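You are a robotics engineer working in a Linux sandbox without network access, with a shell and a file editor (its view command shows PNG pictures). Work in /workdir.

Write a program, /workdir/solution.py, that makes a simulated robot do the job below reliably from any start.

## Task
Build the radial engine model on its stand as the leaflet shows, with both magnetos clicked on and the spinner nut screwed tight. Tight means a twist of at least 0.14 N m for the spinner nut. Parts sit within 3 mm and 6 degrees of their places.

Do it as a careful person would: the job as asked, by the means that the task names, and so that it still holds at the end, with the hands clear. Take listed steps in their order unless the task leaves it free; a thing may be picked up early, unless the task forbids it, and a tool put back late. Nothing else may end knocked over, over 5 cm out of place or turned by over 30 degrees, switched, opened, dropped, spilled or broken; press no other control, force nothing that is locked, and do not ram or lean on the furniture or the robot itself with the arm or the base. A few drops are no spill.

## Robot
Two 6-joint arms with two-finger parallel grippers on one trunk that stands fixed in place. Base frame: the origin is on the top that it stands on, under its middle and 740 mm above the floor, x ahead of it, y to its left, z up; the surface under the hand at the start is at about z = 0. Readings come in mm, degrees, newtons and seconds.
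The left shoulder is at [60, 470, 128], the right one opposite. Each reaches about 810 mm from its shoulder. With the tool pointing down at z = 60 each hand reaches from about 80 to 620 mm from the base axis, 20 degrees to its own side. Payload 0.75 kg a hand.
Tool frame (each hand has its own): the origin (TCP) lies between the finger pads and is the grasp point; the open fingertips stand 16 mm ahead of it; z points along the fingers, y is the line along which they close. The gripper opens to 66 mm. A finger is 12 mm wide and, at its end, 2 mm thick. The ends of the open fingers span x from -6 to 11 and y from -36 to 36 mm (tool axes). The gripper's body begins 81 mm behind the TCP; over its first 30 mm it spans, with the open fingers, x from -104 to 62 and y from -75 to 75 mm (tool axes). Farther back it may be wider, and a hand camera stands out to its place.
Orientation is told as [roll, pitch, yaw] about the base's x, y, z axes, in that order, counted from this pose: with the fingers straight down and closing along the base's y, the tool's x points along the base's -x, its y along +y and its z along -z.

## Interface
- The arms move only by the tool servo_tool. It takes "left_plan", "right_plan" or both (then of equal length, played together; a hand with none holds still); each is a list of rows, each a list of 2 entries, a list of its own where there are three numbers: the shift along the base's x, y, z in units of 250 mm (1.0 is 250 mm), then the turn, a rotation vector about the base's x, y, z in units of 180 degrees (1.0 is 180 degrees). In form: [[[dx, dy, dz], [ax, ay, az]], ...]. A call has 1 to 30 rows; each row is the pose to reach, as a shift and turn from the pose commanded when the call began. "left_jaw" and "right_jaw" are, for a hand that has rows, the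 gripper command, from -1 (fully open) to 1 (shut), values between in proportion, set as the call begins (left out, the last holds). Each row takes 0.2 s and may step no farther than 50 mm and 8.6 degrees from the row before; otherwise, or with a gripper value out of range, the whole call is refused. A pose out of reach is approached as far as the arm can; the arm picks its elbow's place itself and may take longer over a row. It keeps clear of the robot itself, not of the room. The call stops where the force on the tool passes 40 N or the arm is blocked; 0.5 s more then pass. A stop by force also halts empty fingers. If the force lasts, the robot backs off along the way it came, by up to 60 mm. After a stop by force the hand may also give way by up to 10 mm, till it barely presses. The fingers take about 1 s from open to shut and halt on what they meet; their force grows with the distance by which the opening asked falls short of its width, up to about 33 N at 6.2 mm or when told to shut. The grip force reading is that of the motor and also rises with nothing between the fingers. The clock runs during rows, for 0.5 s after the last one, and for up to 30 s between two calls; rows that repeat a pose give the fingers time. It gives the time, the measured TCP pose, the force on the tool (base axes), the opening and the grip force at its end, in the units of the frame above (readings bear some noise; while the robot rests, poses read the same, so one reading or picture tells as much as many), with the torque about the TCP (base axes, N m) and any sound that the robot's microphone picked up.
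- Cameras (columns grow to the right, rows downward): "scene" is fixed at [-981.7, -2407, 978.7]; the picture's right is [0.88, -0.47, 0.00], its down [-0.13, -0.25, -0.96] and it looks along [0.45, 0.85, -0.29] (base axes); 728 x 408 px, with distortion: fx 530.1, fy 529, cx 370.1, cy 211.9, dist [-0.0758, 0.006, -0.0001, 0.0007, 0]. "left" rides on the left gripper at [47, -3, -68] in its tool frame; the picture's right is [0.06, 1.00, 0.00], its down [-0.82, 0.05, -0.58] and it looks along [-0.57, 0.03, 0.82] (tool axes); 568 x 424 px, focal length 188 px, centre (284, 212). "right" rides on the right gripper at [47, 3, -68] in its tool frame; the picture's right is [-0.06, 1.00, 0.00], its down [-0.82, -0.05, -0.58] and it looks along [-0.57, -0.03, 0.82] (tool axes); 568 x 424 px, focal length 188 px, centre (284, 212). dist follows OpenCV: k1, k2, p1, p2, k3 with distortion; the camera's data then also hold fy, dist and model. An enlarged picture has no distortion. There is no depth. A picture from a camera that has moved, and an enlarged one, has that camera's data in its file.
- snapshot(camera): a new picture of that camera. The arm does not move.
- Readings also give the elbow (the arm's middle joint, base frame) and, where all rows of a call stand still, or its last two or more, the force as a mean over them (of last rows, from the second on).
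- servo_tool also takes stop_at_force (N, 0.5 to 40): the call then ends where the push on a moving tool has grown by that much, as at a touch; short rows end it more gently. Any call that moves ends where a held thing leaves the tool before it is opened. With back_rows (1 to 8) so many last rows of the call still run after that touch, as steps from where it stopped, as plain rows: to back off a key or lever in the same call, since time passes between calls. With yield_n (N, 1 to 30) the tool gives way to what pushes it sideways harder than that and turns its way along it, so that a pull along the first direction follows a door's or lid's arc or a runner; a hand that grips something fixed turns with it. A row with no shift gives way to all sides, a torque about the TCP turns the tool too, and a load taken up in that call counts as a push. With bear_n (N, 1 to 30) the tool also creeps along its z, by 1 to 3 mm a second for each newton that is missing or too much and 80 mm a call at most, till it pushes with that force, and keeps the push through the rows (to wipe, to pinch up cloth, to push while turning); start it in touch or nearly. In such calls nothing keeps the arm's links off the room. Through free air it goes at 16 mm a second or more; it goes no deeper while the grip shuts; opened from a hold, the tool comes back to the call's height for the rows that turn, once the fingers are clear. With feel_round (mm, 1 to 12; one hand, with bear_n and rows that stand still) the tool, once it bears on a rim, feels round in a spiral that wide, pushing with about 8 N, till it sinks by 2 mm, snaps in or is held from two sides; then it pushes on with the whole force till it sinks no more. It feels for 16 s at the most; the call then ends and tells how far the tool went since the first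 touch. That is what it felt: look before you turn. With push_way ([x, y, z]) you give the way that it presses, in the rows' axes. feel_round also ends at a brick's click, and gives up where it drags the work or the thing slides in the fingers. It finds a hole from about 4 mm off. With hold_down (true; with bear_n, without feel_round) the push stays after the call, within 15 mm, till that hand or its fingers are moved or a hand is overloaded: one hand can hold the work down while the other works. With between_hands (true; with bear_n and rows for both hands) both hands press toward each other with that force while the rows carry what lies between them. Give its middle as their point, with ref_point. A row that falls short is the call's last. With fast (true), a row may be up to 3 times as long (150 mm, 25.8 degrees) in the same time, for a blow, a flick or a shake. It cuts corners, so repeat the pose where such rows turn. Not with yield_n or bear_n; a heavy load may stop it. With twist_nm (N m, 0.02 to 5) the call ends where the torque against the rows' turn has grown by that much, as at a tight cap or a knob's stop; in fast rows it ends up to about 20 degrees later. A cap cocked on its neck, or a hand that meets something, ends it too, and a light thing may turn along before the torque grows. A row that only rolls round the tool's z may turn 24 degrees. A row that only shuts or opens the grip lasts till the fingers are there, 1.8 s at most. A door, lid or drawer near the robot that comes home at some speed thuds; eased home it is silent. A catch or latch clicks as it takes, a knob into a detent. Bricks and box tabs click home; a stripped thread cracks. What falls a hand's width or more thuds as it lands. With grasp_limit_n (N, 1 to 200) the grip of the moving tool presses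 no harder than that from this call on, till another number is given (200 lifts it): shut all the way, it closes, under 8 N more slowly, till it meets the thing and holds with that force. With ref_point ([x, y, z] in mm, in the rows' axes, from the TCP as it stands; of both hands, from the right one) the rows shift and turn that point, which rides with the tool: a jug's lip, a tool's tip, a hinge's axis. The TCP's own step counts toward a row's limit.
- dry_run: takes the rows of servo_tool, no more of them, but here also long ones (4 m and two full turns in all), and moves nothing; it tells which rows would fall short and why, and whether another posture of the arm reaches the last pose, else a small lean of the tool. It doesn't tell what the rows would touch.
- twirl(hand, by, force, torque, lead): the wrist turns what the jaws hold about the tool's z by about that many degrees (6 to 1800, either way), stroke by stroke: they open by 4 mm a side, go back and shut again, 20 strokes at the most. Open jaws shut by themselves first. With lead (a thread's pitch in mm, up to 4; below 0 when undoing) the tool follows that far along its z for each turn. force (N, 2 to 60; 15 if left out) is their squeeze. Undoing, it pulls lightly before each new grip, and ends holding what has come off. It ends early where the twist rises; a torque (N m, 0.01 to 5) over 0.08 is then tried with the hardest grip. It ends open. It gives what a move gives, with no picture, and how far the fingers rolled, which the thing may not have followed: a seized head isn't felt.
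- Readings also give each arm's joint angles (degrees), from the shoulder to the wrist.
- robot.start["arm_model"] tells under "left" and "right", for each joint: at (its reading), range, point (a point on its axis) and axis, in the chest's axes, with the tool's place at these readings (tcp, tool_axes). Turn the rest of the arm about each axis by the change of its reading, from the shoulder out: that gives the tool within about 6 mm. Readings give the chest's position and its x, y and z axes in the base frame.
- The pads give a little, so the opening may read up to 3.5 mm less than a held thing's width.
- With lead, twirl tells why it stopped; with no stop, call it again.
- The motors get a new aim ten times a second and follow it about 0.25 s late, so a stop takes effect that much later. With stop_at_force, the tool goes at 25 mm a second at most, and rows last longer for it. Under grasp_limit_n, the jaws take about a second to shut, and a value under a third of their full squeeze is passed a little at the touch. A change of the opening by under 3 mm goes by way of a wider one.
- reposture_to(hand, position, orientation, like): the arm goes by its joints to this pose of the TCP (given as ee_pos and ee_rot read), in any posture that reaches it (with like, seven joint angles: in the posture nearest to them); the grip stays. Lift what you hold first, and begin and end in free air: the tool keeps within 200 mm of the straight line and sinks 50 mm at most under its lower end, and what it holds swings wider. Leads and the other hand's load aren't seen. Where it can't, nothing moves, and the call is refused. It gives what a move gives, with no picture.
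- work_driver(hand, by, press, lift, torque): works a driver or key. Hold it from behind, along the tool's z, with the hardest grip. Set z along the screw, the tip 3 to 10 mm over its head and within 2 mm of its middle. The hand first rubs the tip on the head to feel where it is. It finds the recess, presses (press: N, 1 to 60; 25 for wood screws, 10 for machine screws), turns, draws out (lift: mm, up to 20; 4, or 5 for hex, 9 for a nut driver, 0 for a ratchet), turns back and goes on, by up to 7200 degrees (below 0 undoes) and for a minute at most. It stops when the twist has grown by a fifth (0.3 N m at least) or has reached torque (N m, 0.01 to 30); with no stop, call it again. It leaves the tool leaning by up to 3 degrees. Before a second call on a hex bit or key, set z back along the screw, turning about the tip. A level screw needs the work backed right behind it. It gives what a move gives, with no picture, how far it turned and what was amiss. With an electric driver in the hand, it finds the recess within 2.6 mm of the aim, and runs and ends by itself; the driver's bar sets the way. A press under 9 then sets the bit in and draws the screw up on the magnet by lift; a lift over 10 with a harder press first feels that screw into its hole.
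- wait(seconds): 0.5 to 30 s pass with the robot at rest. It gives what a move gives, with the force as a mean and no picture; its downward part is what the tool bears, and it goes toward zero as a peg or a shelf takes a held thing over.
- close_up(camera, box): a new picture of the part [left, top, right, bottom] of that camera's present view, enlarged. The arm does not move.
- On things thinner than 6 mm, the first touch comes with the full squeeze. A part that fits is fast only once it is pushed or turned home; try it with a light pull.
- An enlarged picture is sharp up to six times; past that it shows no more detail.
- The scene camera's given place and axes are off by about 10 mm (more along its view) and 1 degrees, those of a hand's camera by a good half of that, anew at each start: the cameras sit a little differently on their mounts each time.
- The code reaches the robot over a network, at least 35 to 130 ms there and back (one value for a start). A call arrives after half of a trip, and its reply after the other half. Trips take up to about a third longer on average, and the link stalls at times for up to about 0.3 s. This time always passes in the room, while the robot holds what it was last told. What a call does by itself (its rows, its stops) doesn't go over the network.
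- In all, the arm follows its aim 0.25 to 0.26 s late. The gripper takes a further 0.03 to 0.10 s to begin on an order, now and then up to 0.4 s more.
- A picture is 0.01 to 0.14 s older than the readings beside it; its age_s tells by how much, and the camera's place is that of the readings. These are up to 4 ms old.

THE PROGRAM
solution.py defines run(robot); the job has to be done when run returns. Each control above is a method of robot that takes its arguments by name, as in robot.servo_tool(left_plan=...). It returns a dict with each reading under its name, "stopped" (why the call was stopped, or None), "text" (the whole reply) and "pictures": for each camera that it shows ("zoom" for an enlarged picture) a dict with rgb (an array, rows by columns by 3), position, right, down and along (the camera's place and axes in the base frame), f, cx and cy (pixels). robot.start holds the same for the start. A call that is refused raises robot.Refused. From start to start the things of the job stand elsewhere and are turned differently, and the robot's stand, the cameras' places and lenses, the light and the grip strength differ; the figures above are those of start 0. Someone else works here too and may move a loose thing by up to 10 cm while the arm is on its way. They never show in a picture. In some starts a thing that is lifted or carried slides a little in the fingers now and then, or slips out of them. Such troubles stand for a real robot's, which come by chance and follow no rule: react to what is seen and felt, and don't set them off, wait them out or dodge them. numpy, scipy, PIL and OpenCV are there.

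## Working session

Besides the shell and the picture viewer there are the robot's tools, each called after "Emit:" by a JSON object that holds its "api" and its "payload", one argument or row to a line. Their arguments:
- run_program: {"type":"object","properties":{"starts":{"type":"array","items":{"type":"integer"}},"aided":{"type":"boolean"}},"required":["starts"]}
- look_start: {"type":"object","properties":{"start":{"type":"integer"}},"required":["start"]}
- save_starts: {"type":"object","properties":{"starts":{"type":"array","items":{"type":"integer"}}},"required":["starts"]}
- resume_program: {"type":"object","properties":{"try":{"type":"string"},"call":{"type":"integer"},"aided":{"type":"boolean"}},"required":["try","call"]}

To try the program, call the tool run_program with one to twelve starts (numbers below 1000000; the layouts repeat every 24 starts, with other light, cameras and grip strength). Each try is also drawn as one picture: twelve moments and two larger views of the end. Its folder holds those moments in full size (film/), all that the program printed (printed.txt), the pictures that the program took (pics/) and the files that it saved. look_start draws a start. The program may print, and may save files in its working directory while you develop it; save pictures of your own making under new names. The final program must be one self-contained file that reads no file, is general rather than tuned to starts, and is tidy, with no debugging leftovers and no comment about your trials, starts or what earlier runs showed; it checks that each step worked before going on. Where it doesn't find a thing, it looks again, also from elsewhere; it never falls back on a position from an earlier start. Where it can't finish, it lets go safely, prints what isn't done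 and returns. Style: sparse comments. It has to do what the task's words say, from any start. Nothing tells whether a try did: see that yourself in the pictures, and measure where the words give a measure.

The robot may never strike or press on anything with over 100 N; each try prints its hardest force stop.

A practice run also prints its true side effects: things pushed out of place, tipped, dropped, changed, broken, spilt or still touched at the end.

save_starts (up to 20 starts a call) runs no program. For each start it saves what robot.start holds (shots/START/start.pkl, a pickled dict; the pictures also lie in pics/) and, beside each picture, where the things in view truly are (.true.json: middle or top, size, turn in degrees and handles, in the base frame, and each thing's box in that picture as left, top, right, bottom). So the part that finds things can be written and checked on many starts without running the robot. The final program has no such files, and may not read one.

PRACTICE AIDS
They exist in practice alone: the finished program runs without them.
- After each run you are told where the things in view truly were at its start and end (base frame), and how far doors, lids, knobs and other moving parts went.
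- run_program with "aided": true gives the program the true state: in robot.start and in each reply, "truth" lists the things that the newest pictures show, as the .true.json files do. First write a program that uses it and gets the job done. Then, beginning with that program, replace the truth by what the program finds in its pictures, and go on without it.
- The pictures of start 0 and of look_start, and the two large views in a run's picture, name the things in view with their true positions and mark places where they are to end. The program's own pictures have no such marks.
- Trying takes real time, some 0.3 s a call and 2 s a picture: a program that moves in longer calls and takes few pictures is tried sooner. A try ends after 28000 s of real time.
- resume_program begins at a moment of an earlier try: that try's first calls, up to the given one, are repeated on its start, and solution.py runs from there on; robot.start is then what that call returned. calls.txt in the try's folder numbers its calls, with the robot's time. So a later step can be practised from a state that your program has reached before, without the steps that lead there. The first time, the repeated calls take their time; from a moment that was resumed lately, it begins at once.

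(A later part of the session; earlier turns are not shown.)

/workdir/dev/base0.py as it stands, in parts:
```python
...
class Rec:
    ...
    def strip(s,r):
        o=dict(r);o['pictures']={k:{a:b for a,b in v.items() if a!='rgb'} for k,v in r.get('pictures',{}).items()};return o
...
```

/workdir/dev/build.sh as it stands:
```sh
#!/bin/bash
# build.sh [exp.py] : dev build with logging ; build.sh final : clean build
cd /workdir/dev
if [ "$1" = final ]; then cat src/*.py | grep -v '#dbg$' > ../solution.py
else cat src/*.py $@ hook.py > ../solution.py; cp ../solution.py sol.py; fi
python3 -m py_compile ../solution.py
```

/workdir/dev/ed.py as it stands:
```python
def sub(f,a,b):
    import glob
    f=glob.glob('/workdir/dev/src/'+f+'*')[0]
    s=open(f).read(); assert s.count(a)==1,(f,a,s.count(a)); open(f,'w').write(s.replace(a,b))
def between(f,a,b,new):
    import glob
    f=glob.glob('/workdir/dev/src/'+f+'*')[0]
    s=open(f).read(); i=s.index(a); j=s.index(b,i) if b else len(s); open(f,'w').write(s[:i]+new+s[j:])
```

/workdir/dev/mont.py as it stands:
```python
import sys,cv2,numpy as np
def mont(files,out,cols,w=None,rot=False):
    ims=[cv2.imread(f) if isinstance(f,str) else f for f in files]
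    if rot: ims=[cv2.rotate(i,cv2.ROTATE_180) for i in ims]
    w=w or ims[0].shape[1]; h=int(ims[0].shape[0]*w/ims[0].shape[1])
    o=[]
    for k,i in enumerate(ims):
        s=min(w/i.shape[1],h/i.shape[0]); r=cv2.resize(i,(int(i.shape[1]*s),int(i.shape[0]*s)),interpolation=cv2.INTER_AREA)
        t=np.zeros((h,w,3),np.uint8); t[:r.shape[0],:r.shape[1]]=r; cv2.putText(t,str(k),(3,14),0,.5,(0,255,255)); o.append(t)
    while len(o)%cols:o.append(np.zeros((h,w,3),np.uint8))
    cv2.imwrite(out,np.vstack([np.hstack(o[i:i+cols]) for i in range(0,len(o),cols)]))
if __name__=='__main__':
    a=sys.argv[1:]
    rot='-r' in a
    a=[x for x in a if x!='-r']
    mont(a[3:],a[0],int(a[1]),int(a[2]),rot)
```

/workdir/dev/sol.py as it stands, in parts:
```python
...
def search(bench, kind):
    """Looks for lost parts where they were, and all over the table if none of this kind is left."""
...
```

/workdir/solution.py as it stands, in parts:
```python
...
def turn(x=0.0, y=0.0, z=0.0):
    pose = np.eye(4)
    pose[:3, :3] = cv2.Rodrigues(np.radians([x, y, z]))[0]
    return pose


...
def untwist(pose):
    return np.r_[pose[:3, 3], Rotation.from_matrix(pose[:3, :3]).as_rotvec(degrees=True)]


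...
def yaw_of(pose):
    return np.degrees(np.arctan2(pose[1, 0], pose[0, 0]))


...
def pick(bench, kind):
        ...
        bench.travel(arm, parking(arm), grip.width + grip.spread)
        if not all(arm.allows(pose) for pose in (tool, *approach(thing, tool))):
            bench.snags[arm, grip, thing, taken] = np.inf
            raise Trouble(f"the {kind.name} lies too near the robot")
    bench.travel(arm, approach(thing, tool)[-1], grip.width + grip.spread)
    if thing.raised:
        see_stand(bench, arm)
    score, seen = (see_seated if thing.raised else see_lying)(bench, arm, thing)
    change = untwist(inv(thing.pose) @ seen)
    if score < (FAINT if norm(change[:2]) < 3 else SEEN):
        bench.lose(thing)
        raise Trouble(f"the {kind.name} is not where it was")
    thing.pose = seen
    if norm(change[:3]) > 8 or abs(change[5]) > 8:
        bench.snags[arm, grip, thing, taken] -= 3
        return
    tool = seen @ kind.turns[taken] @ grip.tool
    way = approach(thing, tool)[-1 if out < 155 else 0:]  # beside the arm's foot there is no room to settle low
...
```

```bash
cd /workdir/runs; awk -F'[c ]' '($2>=362 && $2<=392)' 043_start118/notes.txt | cut -c1-330; cat ../dev/off.py | head -60; grep -E 'PICK|DELIVER|  down' 043_start120/notes.txt | cut -c1-130
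```

```text
[c362 v101 t717]   seated front crankcase 0.58 [-0.21  0.26  1.08 -0.36 -0.59  0.29]
[c362 v101 t717] PICK ignition ring 1.67 right 0.00 [ 182.68 -310.99] 
[c365 v101 t723]   > dry_run None every row is in reach
[c366 v101 t723]   > dry_run None every row is in reach
[c367 v101 t723]   > dry_run None every row is in reach
[c369 v102 t727]   lying ignition ring 0.77 [ 0.22 -0.92 -0.1  -0.07 -0.03 -0.13]
[c370 v102 t728]    settle [  0.78  -0.14 -11.4 ] 0.80 [-0.06 -1.66 -1.58  0.12  3.78  0.43]
[c371 v102 t732]    settle [1.22 0.31 1.27] 0.62 [-0.16  0.5  -0.01  0.04  0.12 -0.09]
[c372 v102 t734]   > servo_tool None right hand out of reach, approached as far as the arm can: row 4 (row 4: the arm would meet the robot's body; short by 4.0 mm and 0.0 degrees)
[c373 v102 t736]   grasp [ 0.62  0.   -3.21  0.04  0.11 -0.06] [ 0.99  0.   -2.6   0.13  0.31 -0.06] 12.80 26.1
[c375 v103 t738]   held ignition ring 12.80 0.47 [ 0.55  0.07 -0.33 -0.66  0.07  0.02]
[c375 v103 t738] DELIVER 0.31 [222.93  60.74  59.4 ]
[c377 v104 t742]   stand (0.32496935, 873) 0.70 [ 0.33  0.07 -0.62  0.15 -0.05  0.26]
[c380 v105 t747]   held ignition ring 12.80 0.69 [ 0.47  0.   -0.35  0.47  0.18 -0.24]
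[c381 v106 t747]   stand (0.32244104, 597) 0.69 [-0.42 -0.14 -0.05  0.2  -0.04  0.08]
[c381 v106 t747]    settle [  2.07   0.91 -13.03] 0.87 [ 0.15 -0.3  -2.12 -0.52  3.11  0.3 ]
[c382 v106 t752]    settle [2.04 0.04 0.22] 0.32 [ 0.07 -0.26  0.45 -0.19  0.02 -0.04]
[c383 v106 t754]    settle [0.27 0.42 0.28] 0.18 [-0.11 -0.09  0.21  0.15 -0.17 -0.05]
[c384 v106 t757]   lower -3.00 [ 0.06 -0.16  0.91 -0.06  0.07  0.06] [ 1.2  2.9 10.9] 12.80
[c385 v107 t757]   held ignition ring 12.80 0.65 [ 0.06  0.12 -0.32 -0.16  0.31 -0.09]
[c385 v107 t757]   down ignition ring 0.95 [ 0.31 -0.01  0.95  0.26 -0.1   0.14]
[c386 v107 t758]   lower 0.00 [ 0.26 -0.04  1.03  0.16  0.01  0.14] [1.3 4.4 8.8] 12.80
[c390 v108 t764]   seated ignition ring 0.54 [ 0.48 -0.69 -0.51  1.61 -0.35 -0.03]
[c390 v108 t764] PICK magneto 1.45 right 0.31 [ 306.46 -353.86] 
[c392 v109 t769]   lying magneto 0.67 [-0.67 -0.41 -0.13  0.08 -0.03  2.6 ]
import pickle,glob,sys,types
import sol
from sol import *
from mont import mont
class Run:
    def __init__(s,d):
        if not d.startswith('/'): d=sorted(glob.glob('/workdir/runs/'+d+'*'))[0]
        s.dir=d;s.log,s.views,s.extra=pickle.load(open(d+'/log.pkl','rb'))
        st=dict(s.log[0][2])
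        if 'arm_model' not in st: st=s.extra['start']
        for k in('left','right'): st['pictures'][k]['rgb']=np.zeros((424,568,3))
        s.link=Link(types.SimpleNamespace(start=st));s.arms={k:Arm(s.link,k) for k in('left','right')}
    def view(s,i,errors=None):
        v=s.views[i];a=s.arms[v['arm']];a.errors=v['errors'] if errors is None else errors[v['arm']];a.errors=np.r_[a.errors,np.zeros(24-len(a.errors))];a.given_mount=v['mount']
        s.link.now={v['arm']+'_finger_gap':v['gap']}
        w=View(dict(v['pic'],rgb=cv2.imdecode(v['png'],1)),a,v['joints']);w.id=i;w.gap=v['gap'];return w
def draw(v,items=(),k=1,crop=None):
    im=cv2.resize(v.rgb[...,::-1].astype(np.uint8),None,fx=k,fy=k,interpolation=cv2.INTER_CUBIC)
    for it in items:
        P,u,n=v.outline(it[0],it[1],[x for x in items if x is not it])
        if not len(P):continue
        c,st=v.edges_near(u,n,3);w=(st*np.exp(-.5*(c-(u*n).sum(1,keepdims=True))**2)).sum(1)
        for p,ww in zip((u+.5)*k-.5,w): cv2.circle(im,tuple(int(x) for x in p*16),int(9*k+3),(0,255,0) if ww>.3 else (0,0,255),-1,cv2.LINE_AA,4)
    return cv2.rotate(im,cv2.ROTATE_180)
import json,re
def truth(r):
    s=int(re.search(r'start(\d+)',r.dir)[1])%24;T={}
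    for f in glob.glob(f'/workdir/shots/{s}/pics/*.true.json'):
        for t in json.load(open(f))['things']: T[(t['name'],tuple(t['centre']))]=t
    return [(t['name'],flat(*t['centre'][:2],t['yaw'])) for t in T.values()]
def bench_at(r,call,check=None):
    """a Bench with the readings of that call and the last checkpoint before it"""
    st=dict(r.log[0][2])
    b=Bench(types.SimpleNamespace(start=st))
    b.link.now=[l[2] for l in r.log[:call+1] if 'left_ee_pos' in l[2]][-1]
    load_state(b,r.extra['check'][check or max(c for c in r.extra['check'] if c<=call)]);return b
[c84 v23 t106] PICK exhaust ring 4.79 left 1.23 [428.81 -29.34] 
[c94 v25 t159] DELIVER 2.91 [324.34 165.56  21.8 ]
[c104 v29 t179]   down exhaust ring 6.28 [-0.09 -0.84  6.28 -1.06  0.54  0.39]
[c108 v30 t185] PICK propeller 0.90 left 0.31 [453.52 190.85] relay
[c117 v32 t204] DELIVER 0.36 [310.   -58.26   0.  ]
[c124 v33 t218] PICK cylinder 1.58 left 0.31 [586.48 459.1 ] 
[c133 v35 t237] DELIVER 1.03 [382.95 166.08  33.9 ]
[c145 v39 t264]   down cylinder 1.37 [ 0.73  0.38  1.43 -0.28 -0.12  0.31]
[c149 v40 t270] PICK cylinder 2.46 left 2.00 [478.01 389.07] 
[c163 v43 t287] PICK cylinder 2.46 left 2.00 [478.06 295.24] 
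[c171 v45 t310] DELIVER 1.98 [295.36 217.39  33.9 ]
[c178 v48 t323] DELIVER 1.62 [295.48 217.16  33.9 ]
[c187 v52 t336]   down cylinder 6.84 [-2.49  0.18  3.17  0.5   7.62 -0.18]
[c193 v55 t346]   down cylinder -0.97 [-0.01  0.23 -1.05 -0.39  0.16  0.19]
[c197 v56 t351] PICK cylinder 2.47 left 2.00 [283.03 329.61] 
[c207 v58 t374] DELIVER 1.25 [269.15 186.69  33.9 ]
[c216 v62 t390]   down cylinder -0.82 [ 0.73 -0.36 -0.95 -1.12  0.27  0.12]
[c220 v63 t397] PICK cylinder 2.51 left 2.00 [411.93 388.69] 
[c229 v65 t416] DELIVER 0.68 [335.23 224.26  33.9 ]
[c239 v69 t438]   down cylinder -0.44 [ 0.18  0.32 -0.6  -0.08  0.33 -0.07]
[c243 v70 t443] PICK cylinder 2.72 left 2.00 [314.2  527.19] 
[c252 v72 t460] DELIVER 0.49 [269.1 145.1  33.9]
[c262 v76 t483]   down cylinder -0.49 [ 0.41  0.19 -0.61 -0.55  0.25  0.16]
[c266 v77 t489] PICK cylinder 2.78 left 2.00 [410.17 500.66] 
[c266 v77 t489] PICK cylinder 3.10 left 2.31 [410.17 500.66] 
[c276 v79 t525] DELIVER 0.37 [370.23 204.2   33.9 ]
[c287 v83 t549]   down cylinder 1.52 [-0.16 -0.04  1.18 -0.03  0.69 -0.17]
[c294 v85 t559] PICK cylinder 3.19 left 2.00 [170.74 263.2 ] 
[c303 v87 t581] DELIVER 0.30 [294.27 113.89  33.9 ]
[c312 v91 t596]   down cylinder -1.18 [ 1.19 -0.51 -0.86 -1.5  -0.65  0.13]
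[c316 v92 t602] PICK cylinder 4.38 left 2.00 [185.94 339.45] 
[c331 v94 t633] DELIVER 0.22 [335.44 108.19  33.9 ]
[c341 v98 t652]   down cylinder -0.62 [ 0.7   0.19 -0.65 -0.11  0.05  0.22]
[c345 v99 t659] PICK cylinder 14.23 left 11.23 [179.72 410.83] relay
[c348 v99 t667] PICK cylinder 14.24 left 11.23 [179.72 410.83] relay
[c350 v99 t669] PICK cylinder 14.96 left 14.00 [179.72 410.83] relay
[c363 v101 t692] DELIVER 0.24 [230.     1.74   0.  ]
[c370 v102 t707] PICK cylinder 2.48 left 2.00 [230.     1.74] 
[c379 v104 t722] DELIVER 0.20 [369.4  127.79  33.9 ]
[c392 v108 t751]   down cylinder -1.67 [ 0.66 -0.22 -1.14 -0.65 -1.09  0.25]
[c396 v109 t758] PICK front crankcase 0.41 left 0.00 [125.58  55.58] 
[c405 v111 t774] DELIVER 0.23 [323.92 165.62  51.4 ]
[c415 v114 t796]   down front crankcase 73.67 [ 0.1  -0.07 73.67  0.39  0.25 -0.27]
[c423 v117 t812]   down front crankcase 73.78 [ 0.14 -0.15 73.78  0.22  0.68 -0.54]
[c429 v120 t820]   down front crankcase 85.87 [ 1.73  0.33 85.87  0.77 -0.96 -0.07]
[c440 v123 t838]   down front crankcase -0.44 [-0.27 -0.64 -0.44  0.1  -0.32  0.2 ]
[c444 v124 t844] PICK ignition ring 2.00 left 0.31 [ 134.86 -138.72] 
[c456 v126 t874] DELIVER 0.35 [324.62 165.38  59.4 ]
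[c467 v130 t898]   down ignition ring -0.36 [-1.35 -0.21 -0.36 -0.18  1.15  0.11]
[c472 v131 t905] PICK magneto 4.75 right 4.00 [ 468.9  -188.56] 
[c475 v132 t914] PICK magneto 4.86 right 4.00 [ 603.43 -151.13] 
[c477 v133 t917] PICK magneto 4.90 right 4.00 [ 601.82 -152.15] 
[c479 v134 t920] PICK magneto 4.86 right 4.00 [ 602.11 -152.25] 
[c490 v136 t947] DELIVER 1.08 [324.39 136.25  67.3 ]
[c514 v141 t1008] PICK magneto 0.45 right 0.00 [ 467.37 -189.69] relay
[c523 v143 t1027] DELIVER 0.21 [130.     1.74   0.  ]
[c530 v144 t1040] PICK magneto 0.51 left 0.00 [130.     1.74] 
[c540 v146 t1067] DELIVER 0.48 [324.82 193.74  67.3 ]
[c554 v149 t1098] PICK gear housing 0.89 left 0.00 [354.92 356.41] 
[c564 v151 t1120] DELIVER 0.79 [324.62 165.62  81.4 ]
[c573 v154 t1138]   down gear housing 44.42 [ 0.87  0.12 44.42  0.02 -0.59  0.12]
[c582 v157 t1157]   down gear housing 44.50 [ 0.87  0.08 44.5   0.37  0.11  0.03]
[c591 v160 t1172]   down gear housing 0.27 [-0.82 -0.28  0.27  0.18 -0.3  -0.05]
[c595 v161 t1178] PICK brass spacer 0.39 right 0.00 [ 429.21 -266.92] relay
[c604 v163 t1198] DELIVER 0.22 [130.     1.74   0.  ]
[c611 v164 t1212] PICK brass spacer 1.71 left 0.00 [130.     1.74] 
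[c620 v166 t1235] DELIVER 1.75 [325.06 165.28 103.4 ]
[c631 v169 t1259]   down brass spacer -0.13 [ 0.11  0.33 -0.13  0.13 -0.24  0.21]
[c635 v170 t1265] PICK propeller 0.82 left 0.31 [310.   -58.26] 
[c644 v172 t1284] DELIVER 0.16 [324.95 165.   115.4 ]
[c654 v175 t1305]   down propeller -0.27 [-0.44  0.2  -0.27 -0.54  2.09  0.72]
[c658 v176 t1311] PICK spinner nut 1.09 left 0.00 [474.94 560.5 ] 
[c668 v178 t1333] DELIVER 0.91 [324.85 165.36 129.4 ]
[c677 v182 t1348]   down spinner nut 7.51 [ 0.47  0.5   7.51 -0.36  1.1   0.02]
```

```bash
cd /workdir/runs; awk -F'[c ]' '($2>=472 && $2<=514)' 043_start120/notes.txt | grep -v settle| cut -c1-200; grep -h '  lying' 03[3-5]*/notes.txt 04[1-3]*/notes.txt | python3 -c "
import sys,re,collections,numpy as np
D=collections.defaultdict(list)
for l in sys.stdin:
    m=re.search(r'lying (.*) ([\d.-]+) \[(.*)\]',l); D[m[1]].append([float(m[2])]+[float(x) for x in m[3].split()])
for k,v in D.items():
    v=np.array(v);print(k,len(v),'yaw>8:',(abs(v[:,6])>8).sum(),'yaw>5',(abs(v[:,6])>5).sum(),'move>8',(np.linalg.norm(v[:,1:4],axis=1)>8).sum(),'score pct',np.percentile(v[:,0],[2,5,50]))
"
```

```text
[c472 v131 t905]   seated ignition ring 0.58 [ 0.92  1.19 -0.39  1.91  0.84  0.8 ]
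[c472 v131 t905] PICK magneto 4.75 right 4.00 [ 468.9  -188.56] 
[c475 v132 t914]   lying magneto 0.71 [-1.32 -1.36 -0.71  0.08  0.03 -9.57]
[c475 v132 t914] PICK magneto 4.86 right 4.00 [ 603.43 -151.13] 
[c477 v133 t917]   lying magneto 0.68 [-1.37 -1.32 -0.82  0.07  0.02 -9.26]
[c477 v133 t917] PICK magneto 4.90 right 4.00 [ 601.82 -152.15] 
[c479 v134 t920]   lying magneto 0.67 [ 0.3   0.   -0.13  0.04  0.04 -8.49]
[c479 v134 t920] PICK magneto 4.86 right 4.00 [ 602.11 -152.25] 
[c481 v135 t923]   lying magneto 0.68 [-0.33  0.02 -0.25  0.01  0.01  3.98]
[c488 v135 t944]   grasp [ 3.35  0.42  1.38 -0.24  0.48 -0.06] [ 4.14  0.5   1.69 -0.16  0.58 -0.22] 14.60 33.4
[c490 v136 t947]   held magneto 14.60 0.83 [-0.68 -0.27  2.    0.05 -0.06  0.22]
[c490 v136 t947] DELIVER 1.08 [324.39 136.25  67.3 ]
[c492 v137 t951]   stand (0.46351555, 758) 0.65 [ 0.58  0.74 -0.42  0.17 -0.06 -0.32]
[c495 v138 t955]   held magneto 14.50 0.82 [-0.02  0.    0.1  -0.08  0.26  0.05]
[c496 v139 t955]   stand (0.42166987, 691) 0.66 [-0.06 -0.37 -0.41  0.11 -0.07  0.09]
[c503 v139 t982]   lower -3.00 [ 3.78 -1.39  6.7  -0.31 -1.26 -0.26] [2.6 5.5 8.3] 14.50
[c505 v140 t983]   held magneto 14.50 0.77 [ 0.1   0.01 -0.13  0.08  0.15 -0.06]
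[c506 v141 t983]   stand (0.41776097, 649) 0.65 [-0.    0.09 -0.78  0.12 -0.08  0.06]
[c511 v141 t1002]   > servo_tool None heard: snap
[c511 v141 t1002]   lower -3.00 [ 0.21 -0.16  0.47  0.21  0.06 -0.16] [-1.2 -1.6  9.1] 14.50
[c514 v141 t1008] PICK magneto 0.45 right 0.00 [ 467.37 -189.69] relay
exhaust ring 67 yaw>8: 0 yaw>5 12 move>8 0 score pct [0.5132 0.566  0.7   ]
cylinder 629 yaw>8: 7 yaw>5 14 move>8 8 score pct [0.2556 0.4    0.51  ]
front crankcase 64 yaw>8: 3 yaw>5 3 move>8 0 score pct [0.5278 0.5515 0.64  ]
ignition ring 63 yaw>8: 0 yaw>5 0 move>8 0 score pct [0.6448 0.662  0.74  ]
magneto 137 yaw>8: 8 yaw>5 41 move>8 0 score pct [0.6072 0.628  0.74  ]
gear housing 62 yaw>8: 0 yaw>5 0 move>8 0 score pct [0.44 0.5  0.61]
brass spacer 77 yaw>8: 10 yaw>5 25 move>8 0 score pct [0.4804 0.53   0.65  ]
propeller 83 yaw>8: 0 yaw>5 0 move>8 0 score pct [0.6392 0.68   0.75  ]
spinner nut 90 yaw>8: 0 yaw>5 13 move>8 2 score pct [0.2636 0.4    0.615 ]
```

```bash
cd /workdir/runs; python3 - <<'E'
import glob,re,collections
H=collections.defaultdict(collections.Counter)
for d in sorted(glob.glob('03[3-5]*')+glob.glob('04[1-3]*')):
    n=0;kind=None
    for l in list(open(d+'/notes.txt'))+['] PICK x 0']:
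        m=re.search(r'\] PICK ([a-z ]+) ',l)
        if m:
            if kind and n: H[kind][n]+=1
            if n>=4: print(d,kind,n)
            kind=m[1];n=0
        if '  down' in l: n+=1
for k,v in H.items(): print(k,sorted(v.items()))
E
```

```text
033_start50 spinner nut 6
033_start52 propeller 6
033_start68 front crankcase 4
034_start62 front crankcase 4
034_start63 front crankcase 4
035_start86 front crankcase 4
035_start95 propeller 4
041_start105 front crankcase 4
043_start120 front crankcase 4
exhaust ring [(1, 60)]
cylinder [(1, 515), (2, 24), (3, 4)]
front crankcase [(1, 50), (2, 3), (3, 1), (4, 6)]
ignition ring [(1, 58), (2, 1), (3, 1)]
gear housing [(1, 50), (2, 8), (3, 1)]
brass spacer [(1, 52), (2, 7)]
propeller [(1, 44), (2, 13), (3, 1), (4, 1), (6, 1)]
spinner nut [(1, 59), (6, 1)]
```

```bash
cd /workdir/dev; cat > /tmp/e.py <<'E'
from ed import *
sub('80','''    change = untwist(inv(thing.pose) @ seen)
    if score <''','''    if not kind.period:
        seen = seen @ turn(z=-yaw_of(inv(thing.pose) @ seen))
    change = untwist(inv(thing.pose) @ seen)
    if score <''')
E
PYTHONPATH=. python3 /tmp/e.py; ./build.sh; ./build.sh final; python3 lint.py; awk 'length>120' ../solution.py; cp -r src bak/src_044; wc -l ../solution.py; grep -n -E 'note\(|show\(|checkpoint|#dbg|open\(|pickle|truth' ../solution.py; grep -n '#' ../solution.py | grep -v -- '-----' | cut -c1-170; md5sum ../solution.py
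```

```text
unused def run
undefined ['refusal', 'trouble']
2062 ../solution.py
359:# Colours, as ranges of log(red / blue), of the tint from green to purple, and of the log brightness over the ground.
362:CHROME = (-0.12, 0.45), (-0.08, 0.04), (-0.6, 9)  # it mirrors the mat and the wood
369:PAD = np.array([4.0, 0.0, 11.0])  # where the fingers press, in tool axes
813:PLAY = np.array([0.28, 0.58, 0.47, 0.1, 0.1, 0.28])  # how far each joint trails its command
863:        self.errors = np.zeros(24)  # joint offsets, joint flex, camera mount, foot
864:        self.held = self.hold = self.grip = None  # the thing in the fingers, its pose in tool axes, its grip
865:        self.misses = 0  # how often that thing would not go on
1065:MARGIN = 14.0  # kept from everything while travelling
1067:JOINT_WEIGHTS = np.array([7, 7, 5.5, 3.5, 4, 2.5])  # about how far a degree of each joint moves the hand
1087:SIDE_WALL.box((-400, -20), (-14, 0), (380, 540))  # with room for its light switch
1099:        self.postures = list(KINDS)  # those to reckon with
1100:        self.snags = collections.Counter()  # what speaks against grasps that were tried before
1266:STAND_SIGHTS = (  # arm, swing round the stand, lean, roll
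1379:FAINT, LIKELY, SEEN, CLEAR = 0.19, 0.24, 0.3, 0.38  # degrees of evidence
1537:RELEASE = 7.0  # how much wider than a part the fingers open at the least to let it go
1538:MOUNTING_LEAN, TABLE_LEAN = 42.0, 56.0  # how far a hand may lean at a seat, and on the table
1539:OWN_BODY = Shape()  # the room round an arm's foot that the robot keeps its fingers out of
1666:CREEP = 1.8  # how far a hand drifts forward as it comes down, over the sine of its lean
1667:PITCH = 1.25  # of the spinner nut's thread
1668:ROUND_NUT = 43.0  # the opening at which the fingers turn freely round it
1669:TIGHT, TIGHT_ENOUGH = 0.22, 0.17  # N m: the twist aimed at, and the least that will do where the fingers slip
1708:    way = approach(thing, tool)[-1 if out < 155 else 0:]  # beside the arm's foot there is no room to settle low
1803:            if kind is IGNITION:  # so that the opening fingers do not sink onto its tube
77435ef1f83e94c479d0587429237702  ../solution.py
```

```bash
cd /workdir/dev; python3 - <<'E'
L=open('../solution.py').read().split('\n')
for i,l in enumerate(L):
    if l and not l[0].isspace() and i>5:
        k=0
        while not L[i-1-k]: k+=1
        prev=L[i-1-k]
        need2=l.startswith(('def ','class ','# ----'))
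        if k>2 or (need2 and k!=2 and not prev.startswith('# ----')): print(i+1,k,l[:70])
    if l!=l.rstrip(): print('trail',i+1)
print(repr(L[-2:]))
E
for f in src/*; do echo "$f head:$(head -3 $f | grep -c '^$') tail:$(tail -1 $f | grep -c '^$')"; done
```

```text
215 1 def finger_shape(gap):
481 1 # ---------------------------------------------------------------- see
648 3 # ---------------------------------------------------------------- fin
808 1 # ---------------------------------------------------------------- mov
1261 1 # ---------------------------------------------------------------- cal
['        print(f"The hands are not clear: {trouble}.")', '']
src/10_geom.py head:1 tail:1
src/20_shape.py head:2 tail:0
src/25_parts.py head:1 tail:1
src/27_kinds.py head:1 tail:0
src/30_view.py head:2 tail:1
src/35_find.py head:2 tail:0
src/40_arm.py head:2 tail:0
src/60_bench.py head:2 tail:0
src/65_calib.py head:2 tail:0
src/70_survey.py head:2 tail:0
src/75_plan.py head:2 tail:0
src/80_work.py head:2 tail:0
```

```bash
cd /workdir/dev; python3 - <<'E'
import glob
for k,f in enumerate(sorted(glob.glob('src/*.py'))):
    s=open(f).read().strip('\n')+'\n'
    open(f,'w').write(('\n\n' if k else '')+s)
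E
./build.sh; ./build.sh final; python3 lint.py; rm -r bak/src_044; cp -r src bak/src_044; python3 - <<'E'
L=open('../solution.py').read().split('\n')
for i,l in enumerate(L):
    if l and not l[0].isspace() and i>5:
        k=0
        while not L[i-1-k]: k+=1
        prev=L[i-1-k]
        need2=l.startswith(('def ','class ','# ----'))
        if k>2 or (need2 and k!=2 and not prev.startswith('# ----')): print(i+1,k,l[:70])
E
md5sum ../solution.py; tail -16 ../solution.py
```

```text
unused def run
undefined ['refusal', 'trouble']
2b0485f29352828592dc1c121dfcbd87  ../solution.py
            set_down(bench, arm, plan.target.pose @ kind.turns[plan.given])
        bench.park(arm)


def run(robot):
    bench = Bench(robot)
    try:
        persist(prepare, bench)
        persist(build, bench)
    except Trouble as trouble:
        missing = [f"mounting the {kind.name}" for kind in KINDS if bench.stand is None or bench.free_seats(kind)]
        print(f"Stopped: {trouble}. Not done: {', '.join([*missing, 'tightening the spinner nut'])}.")
    try:
        persist(withdraw, bench)
    except Trouble as trouble:
        print(f"The hands are not clear: {trouble}.")
```

Emit:
{"api": "run_program", "payload": {
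  "starts": [126,127,128,129,130,131,132,133,134,135]
}}

```text
start 126: the program ran to its end; ended at 1392 s after 696 calls; force stops 0; side effects: none; picture: runs/044_start126/film.png
truly, at the start (base frame, mm): engine stand middle [280.0, 30.0, 69.0], turned -90.0 degrees; exhaust ring middle [380.0, -180.0, 6.0], turned -90.0 degrees; engine cylinder middle [218.0, 179.0, 15.0], turned 176.0 degrees; engine cylinder middle [158.0, -20.0, 15.0], turned -95.0 degrees; engine cylinder middle [126.0, 291.0, 15.0], turned -3.0 degrees; engine cylinder middle [265.0, 270.0, 15.0], turned -84.0 degrees; engine cylinder middle [422.0, 344.0, 15.0], turned 175.0 degrees; engine cylinder middle [335.0, 158.0, 15.0], turned 165.0 degrees; engine cylinder middle [549.0, 322.0, 15.0], turned 65.0 degrees; engine cylinder middle [419.0, 239.0, 15.0], turned 19.0 degrees; front crankcase middle [229.0, -141.0, 15.0], turned -84.0 degrees; ignition ring middle [145.0, -265.0, 10.0], turned -91.0 degrees; gear housing middle [219.0, 378.0, 11.0], turned 147.0 degrees; brass spacer middle [369.0, -294.0, 6.0], turned 15.0 degrees; wooden propeller middle [435.0, 88.0, 7.0], turned -90.0 degrees; magneto middle [511.0, -339.0, 11.0], turned -87.0 degrees
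truly, at the end (base frame, mm): engine stand middle [280.0, 30.0, 69.0], turned -90.0 degrees; exhaust ring middle [281.0, 30.0, 28.0], turned -60.0 degrees; engine cylinder middle [251.0, -21.0, 49.0], turned -120.0 degrees; engine cylinder middle [250.0, 81.0, 49.0], turned 120.0 degrees; engine cylinder middle [291.0, 88.0, 49.0], turned 79.0 degrees; engine cylinder middle [339.0, 29.0, 49.0], turned -1.0 degrees; engine cylinder middle [225.0, 50.0, 49.0], turned 160.0 degrees; engine cylinder middle [290.0, -28.0, 49.0], turned -80.0 degrees; engine cylinder middle [325.0, -8.0, 49.0], turned -40.0 degrees; engine cylinder middle [225.0, 10.0, 49.0], turned -160.0 degrees; engine cylinder middle [326.0, 67.0, 49.0], turned 38.0 degrees; front crankcase middle [280.0, 30.0, 67.0], turned -90.0 degrees; ignition ring middle [281.0, 30.0, 70.0], turned -90.0 degrees; gear housing middle [281.0, 30.0, 93.0], turned 117.0 degrees; brass spacer middle [280.0, 30.0, 110.0], turned 49.0 degrees; wooden propeller middle [280.0, 30.0, 123.0], turned -90.0 degrees
The engine is built, and the spinner nut is tightened to about 0.25 N m.

start 127: the program ran to its end; ended at 1412 s after 679 calls; force stops 0; side effects: none; picture: runs/044_start127/film.png
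truly, at the start (base frame, mm): engine stand middle [352.0, 90.0, 69.0], turned -93.0 degrees; exhaust ring middle [427.0, -151.0, 6.0], turned -94.0 degrees; engine cylinder middle [270.0, 225.0, 15.0], turned -21.0 degrees; engine cylinder middle [47.0, 208.0, 15.0], turned 41.0 degrees; engine cylinder middle [320.0, 350.0, 15.0], turned -133.0 degrees; engine cylinder middle [140.0, 69.0, 15.0], turned 45.0 degrees; engine cylinder middle [489.0, 391.0, 15.0], turned 16.0 degrees; engine cylinder middle [288.0, 485.0, 15.0], turned 86.0 degrees; engine cylinder middle [163.0, 213.0, 15.0], turned 179.0 degrees; engine cylinder middle [443.0, 511.0, 15.0], turned -98.0 degrees; engine cylinder middle [439.0, 291.0, 15.0], turned -22.0 degrees; front crankcase middle [252.0, -66.0, 15.0], turned 91.0 degrees; ignition ring middle [105.0, -127.0, 10.0], turned 107.0 degrees; gear housing middle [354.0, 266.0, 11.0], turned 21.0 degrees; brass spacer middle [222.0, -327.0, 6.0], turned 50.0 degrees; wooden propeller middle [478.0, 70.0, 7.0], turned -88.0 degrees
truly, at the end (base frame, mm): engine stand middle [350.0, 92.0, 69.0], turned -93.0 degrees; exhaust ring middle [350.0, 92.0, 28.0], turned -39.0 degrees; engine cylinder middle [323.0, 145.0, 49.0], turned 118.0 degrees; engine cylinder middle [357.0, 34.0, 49.0], turned -83.0 degrees; engine cylinder middle [397.0, 127.0, 49.0], turned 36.0 degrees; engine cylinder middle [409.0, 89.0, 49.0], turned -3.0 degrees; engine cylinder middle [363.0, 150.0, 49.0], turned 77.0 degrees; engine cylinder middle [294.0, 74.0, 49.0], turned -162.0 degrees; engine cylinder middle [318.0, 43.0, 49.0], turned -123.0 degrees; engine cylinder middle [393.0, 52.0, 49.0], turned -43.0 degrees; engine cylinder middle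 [296.0, 115.0, 49.0], turned 158.0 degrees; front crankcase middle [350.0, 93.0, 67.0], turned 86.0 degrees; ignition ring middle [350.0, 92.0, 70.0], turned 87.0 degrees; gear housing middle [351.0, 92.0, 93.0], turned 0.0 degrees; wooden propeller middle [350.0, 92.0, 123.0], turned -93.0 degrees; magneto middle [348.0, 64.0, 79.0], turned -102.0 degrees
The engine is built, and the spinner nut is tightened to about 0.25 N m.

start 128: the program ran to its end; ended at 1304 s after 682 calls; force stops 0; side effects: none; picture: runs/044_start128/film.png
truly, at the start (base frame, mm): engine stand middle [327.0, 184.0, 69.0], turned -89.0 degrees; exhaust ring middle [423.0, -16.0, 6.0], turned -93.0 degrees; engine cylinder middle [120.0, 224.0, 15.0], turned -29.0 degrees; engine cylinder middle [365.0, 602.0, 15.0], turned 85.0 degrees; engine cylinder middle [158.0, 313.0, 15.0], turned 29.0 degrees; engine cylinder middle [455.0, 577.0, 15.0], turned 84.0 degrees; engine cylinder middle [482.0, 367.0, 15.0], turned 118.0 degrees; engine cylinder middle [222.0, 569.0, 15.0], turned 72.0 degrees; engine cylinder middle [204.0, 391.0, 15.0], turned 15.0 degrees; engine cylinder middle [345.0, 339.0, 15.0], turned -142.0 degrees; engine cylinder middle [415.0, 496.0, 15.0], turned -24.0 degrees; front crankcase middle [104.0, 111.0, 15.0], turned 70.0 degrees; ignition ring middle [135.0, -49.0, 10.0], turned -176.0 degrees; gear housing middle [315.0, 522.0, 11.0], turned 2.0 degrees; brass spacer middle [390.0, -220.0, 6.0], turned -165.0 degrees; wooden propeller middle [465.0, 209.0, 7.0], turned -83.0 degrees
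truly, at the end (base frame, mm): engine stand middle [326.0, 186.0, 69.0], turned -90.0 degrees; exhaust ring middle [326.0, 185.0, 28.0], turned -78.0 degrees; engine cylinder middle [270.0, 205.0, 49.0], turned 161.0 degrees; engine cylinder middle [337.0, 127.0, 49.0], turned -80.0 degrees; engine cylinder middle [297.0, 134.0, 49.0], turned -119.0 degrees; engine cylinder middle [336.0, 244.0, 49.0], turned 80.0 degrees; engine cylinder middle [385.0, 186.0, 49.0], turned 0.0 degrees; engine cylinder middle [271.0, 165.0, 49.0], turned -159.0 degrees; engine cylinder middle [371.0, 224.0, 49.0], turned 40.0 degrees; engine cylinder middle [371.0, 148.0, 49.0], turned -39.0 degrees; engine cylinder middle [296.0, 237.0, 49.0], turned 120.0 degrees; front crankcase middle [326.0, 186.0, 67.0], turned 90.0 degrees; ignition ring middle [327.0, 185.0, 70.0], turned -90.0 degrees; gear housing middle [326.0, 186.0, 93.0], turned -58.0 degrees; wooden propeller middle [325.0, 186.0, 123.0], turned -90.0 degrees; magneto middle [326.0, 157.0, 79.0], turned 120.0 degrees
Setback: the exhaust ring is not where it was.
The engine is built, and the spinner nut is tightened to about 0.24 N m.

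start 129: the program ran to its end; ended at 1446 s after 705 calls; force stops 0; side effects: none; picture: runs/044_start129/film.png
truly, at the start (base frame, mm): engine stand middle [333.0, 96.0, 69.0], turned -89.0 degrees; exhaust ring middle [378.0, -119.0, 6.0], turned -92.0 degrees; engine cylinder middle [301.0, 236.0, 15.0], turned 5.0 degrees; engine cylinder middle [416.0, 373.0, 15.0], turned 100.0 degrees; engine cylinder middle [219.0, 345.0, 15.0], turned 11.0 degrees; engine cylinder middle [74.0, 222.0, 15.0], turned 42.0 degrees; engine cylinder middle [156.0, 139.0, 15.0], turned -25.0 degrees; engine cylinder middle [110.0, 333.0, 15.0], turned -34.0 degrees; engine cylinder middle [427.0, 282.0, 15.0], turned 13.0 degrees; engine cylinder middle [546.0, 365.0, 15.0], turned 161.0 degrees; engine cylinder middle [520.0, 433.0, 15.0], turned -162.0 degrees; front crankcase middle [154.0, -34.0, 15.0], turned -30.0 degrees; ignition ring middle [136.0, -233.0, 10.0], turned 64.0 degrees; gear housing middle [257.0, 415.0, 11.0], turned -124.0 degrees; brass spacer middle [437.0, -290.0, 6.0], turned 104.0 degrees; wooden propeller middle [492.0, 130.0, 7.0], turned -96.0 degrees
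truly, at the end (base frame, mm): engine stand middle [331.0, 98.0, 69.0], turned -90.0 degrees; exhaust ring middle [331.0, 99.0, 28.0], turned -109.0 degrees; engine cylinder middle [376.0, 135.0, 49.0], turned 39.0 degrees; engine cylinder middle [342.0, 39.0, 49.0], turned -80.0 degrees; engine cylinder middle [341.0, 155.0, 49.0], turned 80.0 degrees; engine cylinder middle [302.0, 47.0, 49.0], turned -120.0 degrees; engine cylinder middle [276.0, 78.0, 49.0], turned -160.0 degrees; engine cylinder middle [301.0, 148.0, 49.0], turned 120.0 degrees; engine cylinder middle [276.0, 117.0, 49.0], turned 160.0 degrees; engine cylinder middle [376.0, 60.0, 49.0], turned -40.0 degrees; engine cylinder middle [390.0, 98.0, 49.0], turned 0.0 degrees; front crankcase middle [331.0, 98.0, 67.0], turned -91.0 degrees; ignition ring middle [332.0, 98.0, 70.0], turned -89.0 degrees; gear housing middle [332.0, 97.0, 93.0], turned -169.0 degrees; brass spacer middle [332.0, 97.0, 110.0], turned 133.0 degrees; wooden propeller middle [331.0, 97.0, 123.0], turned -89.0 degrees
Setback: the exhaust ring is not where it was.
The engine is built, and the spinner nut is tightened to about 0.24 N m.

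start 130: the program ran to its end; ended at 1474 s after 771 calls; force stops 0; side effects: none; picture: runs/044_start130/film.png
truly, at the start (base frame, mm): engine stand middle [333.0, 63.0, 69.0], turned -89.0 degrees; exhaust ring middle [392.0, -155.0, 6.0], turned -92.0 degrees; engine cylinder middle [274.0, 208.0, 15.0], turned -16.0 degrees; engine cylinder middle [268.0, 285.0, 15.0], turned 13.0 degrees; engine cylinder middle [69.0, 258.0, 15.0], turned 20.0 degrees; engine cylinder middle [171.0, 267.0, 15.0], turned 65.0 degrees; engine cylinder middle [371.0, 328.0, 15.0], turned 33.0 degrees; engine cylinder middle [247.0, 365.0, 15.0], turned -99.0 degrees; engine cylinder middle [375.0, 453.0, 15.0], turned -24.0 degrees; engine cylinder middle [448.0, 268.0, 15.0], turned -101.0 degrees; engine cylinder middle [561.0, 352.0, 15.0], turned 61.0 degrees; front crankcase middle [126.0, 24.0, 15.0], turned -34.0 degrees; ignition ring middle [170.0, -214.0, 10.0], turned 96.0 degrees; gear housing middle [293.0, 462.0, 11.0], turned -48.0 degrees; brass spacer middle [542.0, -182.0, 6.0], turned 1.0 degrees; wooden propeller middle [489.0, 71.0, 7.0], turned -80.0 degrees
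truly, at the end (base frame, mm): engine stand middle [332.0, 65.0, 69.0], turned -89.0 degrees; exhaust ring middle [332.0, 64.0, 28.0], turned -75.0 degrees; engine cylinder middle [342.0, 123.0, 49.0], turned 80.0 degrees; engine cylinder middle [343.0, 7.0, 49.0], turned -79.0 degrees; engine cylinder middle [303.0, 13.0, 49.0], turned -120.0 degrees; engine cylinder middle [391.0, 65.0, 49.0], turned 0.0 degrees; engine cylinder middle [277.0, 44.0, 49.0], turned -160.0 degrees; engine cylinder middle [302.0, 116.0, 49.0], turned 120.0 degrees; engine cylinder middle [276.0, 85.0, 49.0], turned 160.0 degrees; engine cylinder middle [377.0, 103.0, 49.0], turned 40.0 degrees; engine cylinder middle [378.0, 27.0, 49.0], turned -39.0 degrees; front crankcase middle [332.0, 65.0, 67.0], turned -89.0 degrees; ignition ring middle [333.0, 65.0, 70.0], turned 90.0 degrees; gear housing middle [332.0, 65.0, 93.0], turned -107.0 degrees; brass spacer middle [332.0, 65.0, 110.0], turned 29.0 degrees; wooden propeller middle [332.0, 65.0, 123.0], turned -90.0 degrees
Setback: the exhaust ring is not in the fingers.
The engine is built, and the spinner nut is tightened to about 0.25 N m.

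start 131: the program ran to its end; ended at 1243 s after 628 calls; force stops 0; side effects: none; picture: runs/044_start131/film.png
truly, at the start (base frame, mm): engine stand middle [331.0, 67.0, 69.0], turned -91.0 degrees; exhaust ring middle [430.0, -130.0, 6.0], turned -90.0 degrees; engine cylinder middle [387.0, 374.0, 15.0], turned -6.0 degrees; engine cylinder middle [288.0, 254.0, 15.0], turned 155.0 degrees; engine cylinder middle [138.0, 70.0, 15.0], turned -165.0 degrees; engine cylinder middle [284.0, 362.0, 15.0], turned -3.0 degrees; engine cylinder middle [86.0, 171.0, 15.0], turned -41.0 degrees; engine cylinder middle [176.0, 238.0, 15.0], turned 71.0 degrees; engine cylinder middle [391.0, 205.0, 15.0], turned 30.0 degrees; engine cylinder middle [481.0, 319.0, 15.0], turned -98.0 degrees; engine cylinder middle [576.0, 376.0, 15.0], turned 157.0 degrees; front crankcase middle [265.0, -85.0, 15.0], turned -90.0 degrees; ignition ring middle [166.0, -213.0, 10.0], turned -89.0 degrees; gear housing middle [257.0, 521.0, 11.0], turned 132.0 degrees; brass spacer middle [540.0, -265.0, 6.0], turned -121.0 degrees; wooden propeller middle [494.0, 85.0, 7.0], turned -93.0 degrees
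truly, at the end (base frame, mm): engine stand middle [331.0, 67.0, 69.0], turned -91.0 degrees; exhaust ring middle [332.0, 67.0, 28.0], turned -52.0 degrees; engine cylinder middle [376.0, 28.0, 49.0], turned -41.0 degrees; engine cylinder middle [390.0, 66.0, 49.0], turned -1.0 degrees; engine cylinder middle [276.0, 49.0, 49.0], turned -162.0 degrees; engine cylinder middle [303.0, 118.0, 49.0], turned 119.0 degrees; engine cylinder middle [277.0, 88.0, 49.0], turned 159.0 degrees; engine cylinder middle [301.0, 17.0, 49.0], turned -121.0 degrees; engine cylinder middle [343.0, 125.0, 49.0], turned 79.0 degrees; engine cylinder middle [377.0, 104.0, 49.0], turned 39.0 degrees; engine cylinder middle [341.0, 9.0, 49.0], turned -81.0 degrees; front crankcase middle [332.0, 67.0, 67.0], turned -92.0 degrees; ignition ring middle [332.0, 68.0, 70.0], turned -92.0 degrees; gear housing middle [332.0, 67.0, 93.0], turned 62.0 degrees; brass spacer middle [332.0, 67.0, 110.0], turned -94.0 degrees; wooden propeller middle [332.0, 67.0, 123.0], turned -91.0 degrees
The engine is built, and the spinner nut is tightened to about 0.26 N m.

start 132: the program ran to its end; ended at 1385 s after 677 calls; force stops 0; side effects: none; picture: runs/044_start132/film.png
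truly, at the start (base frame, mm): engine stand middle [318.0, 25.0, 69.0], turned -90.0 degrees; exhaust ring middle [430.0, -180.0, 6.0], turned -90.0 degrees; engine cylinder middle [384.0, 443.0, 15.0], turned -90.0 degrees; engine cylinder middle [327.0, 241.0, 15.0], turned 88.0 degrees; engine cylinder middle [115.0, 181.0, 15.0], turned -131.0 degrees; engine cylinder middle [99.0, 310.0, 15.0], turned -157.0 degrees; engine cylinder middle [178.0, 44.0, 15.0], turned -129.0 degrees; engine cylinder middle [451.0, 273.0, 15.0], turned -139.0 degrees; engine cylinder middle [397.0, 177.0, 15.0], turned 13.0 degrees; engine cylinder middle [550.0, 288.0, 15.0], turned -160.0 degrees; engine cylinder middle [470.0, 393.0, 15.0], turned 87.0 degrees; front crankcase middle [275.0, -151.0, 15.0], turned -88.0 degrees; ignition ring middle [259.0, -261.0, 10.0], turned -91.0 degrees; gear housing middle [215.0, 315.0, 11.0], turned 104.0 degrees; brass spacer middle [79.0, -188.0, 6.0], turned -134.0 degrees; wooden propeller middle [483.0, 46.0, 7.0], turned -83.0 degrees
truly, at the end (base frame, mm): engine stand middle [318.0, 25.0, 69.0], turned -90.0 degrees; exhaust ring middle [318.0, 25.0, 28.0], turned -65.0 degrees; engine cylinder middle [289.0, -26.0, 49.0], turned -120.0 degrees; engine cylinder middle [377.0, 25.0, 49.0], turned 0.0 degrees; engine cylinder middle [363.0, 63.0, 49.0], turned 40.0 degrees; engine cylinder middle [288.0, 76.0, 49.0], turned 120.0 degrees; engine cylinder middle [263.0, 46.0, 49.0], turned 160.0 degrees; engine cylinder middle [363.0, -13.0, 49.0], turned -40.0 degrees; engine cylinder middle [263.0, 5.0, 49.0], turned -160.0 degrees; engine cylinder middle [329.0, 83.0, 49.0], turned 80.0 degrees; engine cylinder middle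 [328.0, -33.0, 49.0], turned -80.0 degrees; front crankcase middle [318.0, 25.0, 67.0], turned -90.0 degrees; ignition ring middle [319.0, 25.0, 70.0], turned -91.0 degrees; gear housing middle [318.0, 26.0, 93.0], turned 88.0 degrees; brass spacer middle [318.0, 25.0, 110.0], turned -161.0 degrees; wooden propeller middle [318.0, 26.0, 123.0], turned -90.0 degrees
Setback: the cylinder is not where it was.
The engine is built, and the spinner nut is tightened to about 0.22 N m.

start 133: the program ran to its end; ended at 1306 s after 647 calls; force stops 0; side effects: none; picture: runs/044_start133/film.png
truly, at the start (base frame, mm): engine stand middle [336.0, 92.0, 69.0], turned -88.0 degrees; exhaust ring middle [414.0, -165.0, 6.0], turned -86.0 degrees; engine cylinder middle [182.0, 126.0, 15.0], turned -94.0 degrees; engine cylinder middle [65.0, 185.0, 15.0], turned -46.0 degrees; engine cylinder middle [213.0, 327.0, 15.0], turned -40.0 degrees; engine cylinder middle [149.0, 34.0, 15.0], turned 64.0 degrees; engine cylinder middle [459.0, 389.0, 15.0], turned -90.0 degrees; engine cylinder middle [521.0, 360.0, 15.0], turned -124.0 degrees; engine cylinder middle [469.0, 225.0, 15.0], turned 1.0 degrees; engine cylinder middle [442.0, 520.0, 15.0], turned -165.0 degrees; engine cylinder middle [317.0, 252.0, 15.0], turned -164.0 degrees; front crankcase middle [265.0, -85.0, 15.0], turned -90.0 degrees; ignition ring middle [114.0, -237.0, 10.0], turned -42.0 degrees; gear housing middle [285.0, 436.0, 11.0], turned 163.0 degrees; brass spacer middle [632.0, -185.0, 6.0], turned 85.0 degrees; wooden propeller middle [471.0, 67.0, 7.0], turned -84.0 degrees
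truly, at the end (base frame, mm): engine stand middle [335.0, 93.0, 69.0], turned -89.0 degrees; exhaust ring middle [335.0, 94.0, 28.0], turned -47.0 degrees; engine cylinder middle [279.0, 113.0, 49.0], turned 161.0 degrees; engine cylinder middle [344.0, 152.0, 49.0], turned 81.0 degrees; engine cylinder middle [280.0, 72.0, 49.0], turned -159.0 degrees; engine cylinder middle [380.0, 56.0, 49.0], turned -39.0 degrees; engine cylinder middle [380.0, 132.0, 49.0], turned 41.0 degrees; engine cylinder middle [306.0, 42.0, 49.0], turned -119.0 degrees; engine cylinder middle [304.0, 144.0, 49.0], turned 121.0 degrees; engine cylinder middle [394.0, 94.0, 49.0], turned 1.0 degrees; engine cylinder middle [346.0, 35.0, 49.0], turned -80.0 degrees; front crankcase middle [335.0, 94.0, 67.0], turned -89.0 degrees; ignition ring middle [336.0, 93.0, 70.0], turned 91.0 degrees; gear housing middle [335.0, 93.0, 93.0], turned 120.0 degrees; brass spacer middle [335.0, 94.0, 110.0], turned 106.0 degrees; wooden propeller middle [335.0, 93.0, 123.0], turned -89.0 degrees
The engine is built, and the spinner nut is tightened to about 0.26 N m.

start 134: the program ran to its end; ended at 1292 s after 656 calls; force stops 0; side effects: none; picture: runs/044_start134/film.png
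truly, at the start (base frame, mm): engine stand middle [332.0, 28.0, 69.0], turned -90.0 degrees; exhaust ring middle [413.0, -214.0, 6.0], turned -85.0 degrees; engine cylinder middle [551.0, 309.0, 15.0], turned -129.0 degrees; engine cylinder middle [283.0, 472.0, 15.0], turned -134.0 degrees; engine cylinder middle [310.0, 242.0, 15.0], turned 88.0 degrees; engine cylinder middle [376.0, 267.0, 15.0], turned -68.0 degrees; engine cylinder middle [311.0, 393.0, 15.0], turned 167.0 degrees; engine cylinder middle [421.0, 344.0, 15.0], turned 179.0 degrees; engine cylinder middle [160.0, 252.0, 15.0], turned -165.0 degrees; engine cylinder middle [456.0, 247.0, 15.0], turned 131.0 degrees; front crankcase middle [137.0, -42.0, 15.0], turned -71.0 degrees; ignition ring middle [127.0, -237.0, 10.0], turned 77.0 degrees; gear housing middle [160.0, 364.0, 11.0], turned -152.0 degrees; brass spacer middle [569.0, -222.0, 6.0], turned -169.0 degrees; wooden propeller middle [469.0, 78.0, 7.0], turned -84.0 degrees; magneto middle [192.0, -131.0, 11.0], turned 35.0 degrees
truly, at the end (base frame, mm): engine stand middle [332.0, 28.0, 69.0], turned -90.0 degrees; exhaust ring middle [332.0, 26.0, 28.0], turned -71.0 degrees; engine cylinder middle [276.0, 47.0, 49.0], turned 160.0 degrees; engine cylinder middle [302.0, 78.0, 49.0], turned 120.0 degrees; engine cylinder middle [377.0, 65.0, 49.0], turned 40.0 degrees; engine cylinder middle [303.0, -24.0, 49.0], turned -119.0 degrees; engine cylinder middle [342.0, 86.0, 49.0], turned 80.0 degrees; engine cylinder middle [377.0, -10.0, 49.0], turned -40.0 degrees; engine cylinder middle [391.0, 28.0, 49.0], turned 0.0 degrees; engine cylinder middle [277.0, 7.0, 49.0], turned -159.0 degrees; engine cylinder middle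 [342.0, -31.0, 49.0], turned -80.0 degrees; front crankcase middle [332.0, 28.0, 67.0], turned -90.0 degrees; ignition ring middle [332.0, 27.0, 70.0], turned -89.0 degrees; gear housing middle [332.0, 28.0, 93.0], turned -59.0 degrees; brass spacer middle [332.0, 28.0, 110.0], turned 166.0 degrees; wooden propeller middle [332.0, 27.0, 123.0], turned -90.0 degrees
Setback: the cylinder is not where it was.
The engine is built, and the spinner nut is tightened to about 0.25 N m.

start 135: the program ran to its end; ended at 1335 s after 677 calls; force stops 0; side effects: none; picture: runs/044_start135/film.png
truly, at the start (base frame, mm): engine stand middle [343.0, 41.0, 69.0], turned -90.0 degrees; exhaust ring middle [435.0, -177.0, 6.0], turned -89.0 degrees; engine cylinder middle [318.0, 224.0, 15.0], turned -20.0 degrees; engine cylinder middle [375.0, 306.0, 15.0], turned 167.0 degrees; engine cylinder middle [461.0, 446.0, 15.0], turned 2.0 degrees; engine cylinder middle [366.0, 168.0, 15.0], turned -6.0 degrees; engine cylinder middle [196.0, 205.0, 15.0], turned -126.0 degrees; engine cylinder middle [188.0, 132.0, 15.0], turned 174.0 degrees; engine cylinder middle [616.0, 289.0, 15.0], turned 13.0 degrees; engine cylinder middle [467.0, 214.0, 15.0], turned 10.0 degrees; engine cylinder middle [225.0, 349.0, 15.0], turned 22.0 degrees; front crankcase middle [138.0, -50.0, 15.0], turned 15.0 degrees; ignition ring middle [215.0, -200.0, 10.0], turned -88.0 degrees; gear housing middle [277.0, 473.0, 11.0], turned 9.0 degrees; brass spacer middle [552.0, -228.0, 6.0], turned 179.0 degrees; wooden propeller middle [478.0, 45.0, 7.0], turned -88.0 degrees
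truly, at the end (base frame, mm): engine stand middle [344.0, 41.0, 69.0], turned -90.0 degrees; exhaust ring middle [343.0, 41.0, 28.0], turned -73.0 degrees; engine cylinder middle [354.0, 98.0, 49.0], turned 79.0 degrees; engine cylinder middle [402.0, 40.0, 49.0], turned 0.0 degrees; engine cylinder middle [288.0, 61.0, 49.0], turned 159.0 degrees; engine cylinder middle [389.0, 78.0, 49.0], turned 39.0 degrees; engine cylinder middle [389.0, 3.0, 49.0], turned -40.0 degrees; engine cylinder middle [354.0, -18.0, 49.0], turned -80.0 degrees; engine cylinder middle [315.0, 92.0, 49.0], turned 119.0 degrees; engine cylinder middle [315.0, -10.0, 49.0], turned -119.0 degrees; engine cylinder middle [288.0, 20.0, 49.0], turned -160.0 degrees; front crankcase middle [344.0, 41.0, 67.0], turned 90.0 degrees; ignition ring middle [344.0, 41.0, 70.0], turned 91.0 degrees; gear housing middle [344.0, 41.0, 93.0], turned -51.0 degrees; brass spacer middle [343.0, 41.0, 110.0], turned -166.0 degrees; wooden propeller middle [343.0, 41.0, 123.0], turned -90.0 degrees
The engine is built, and the spinner nut is tightened to about 0.23 N m.
```

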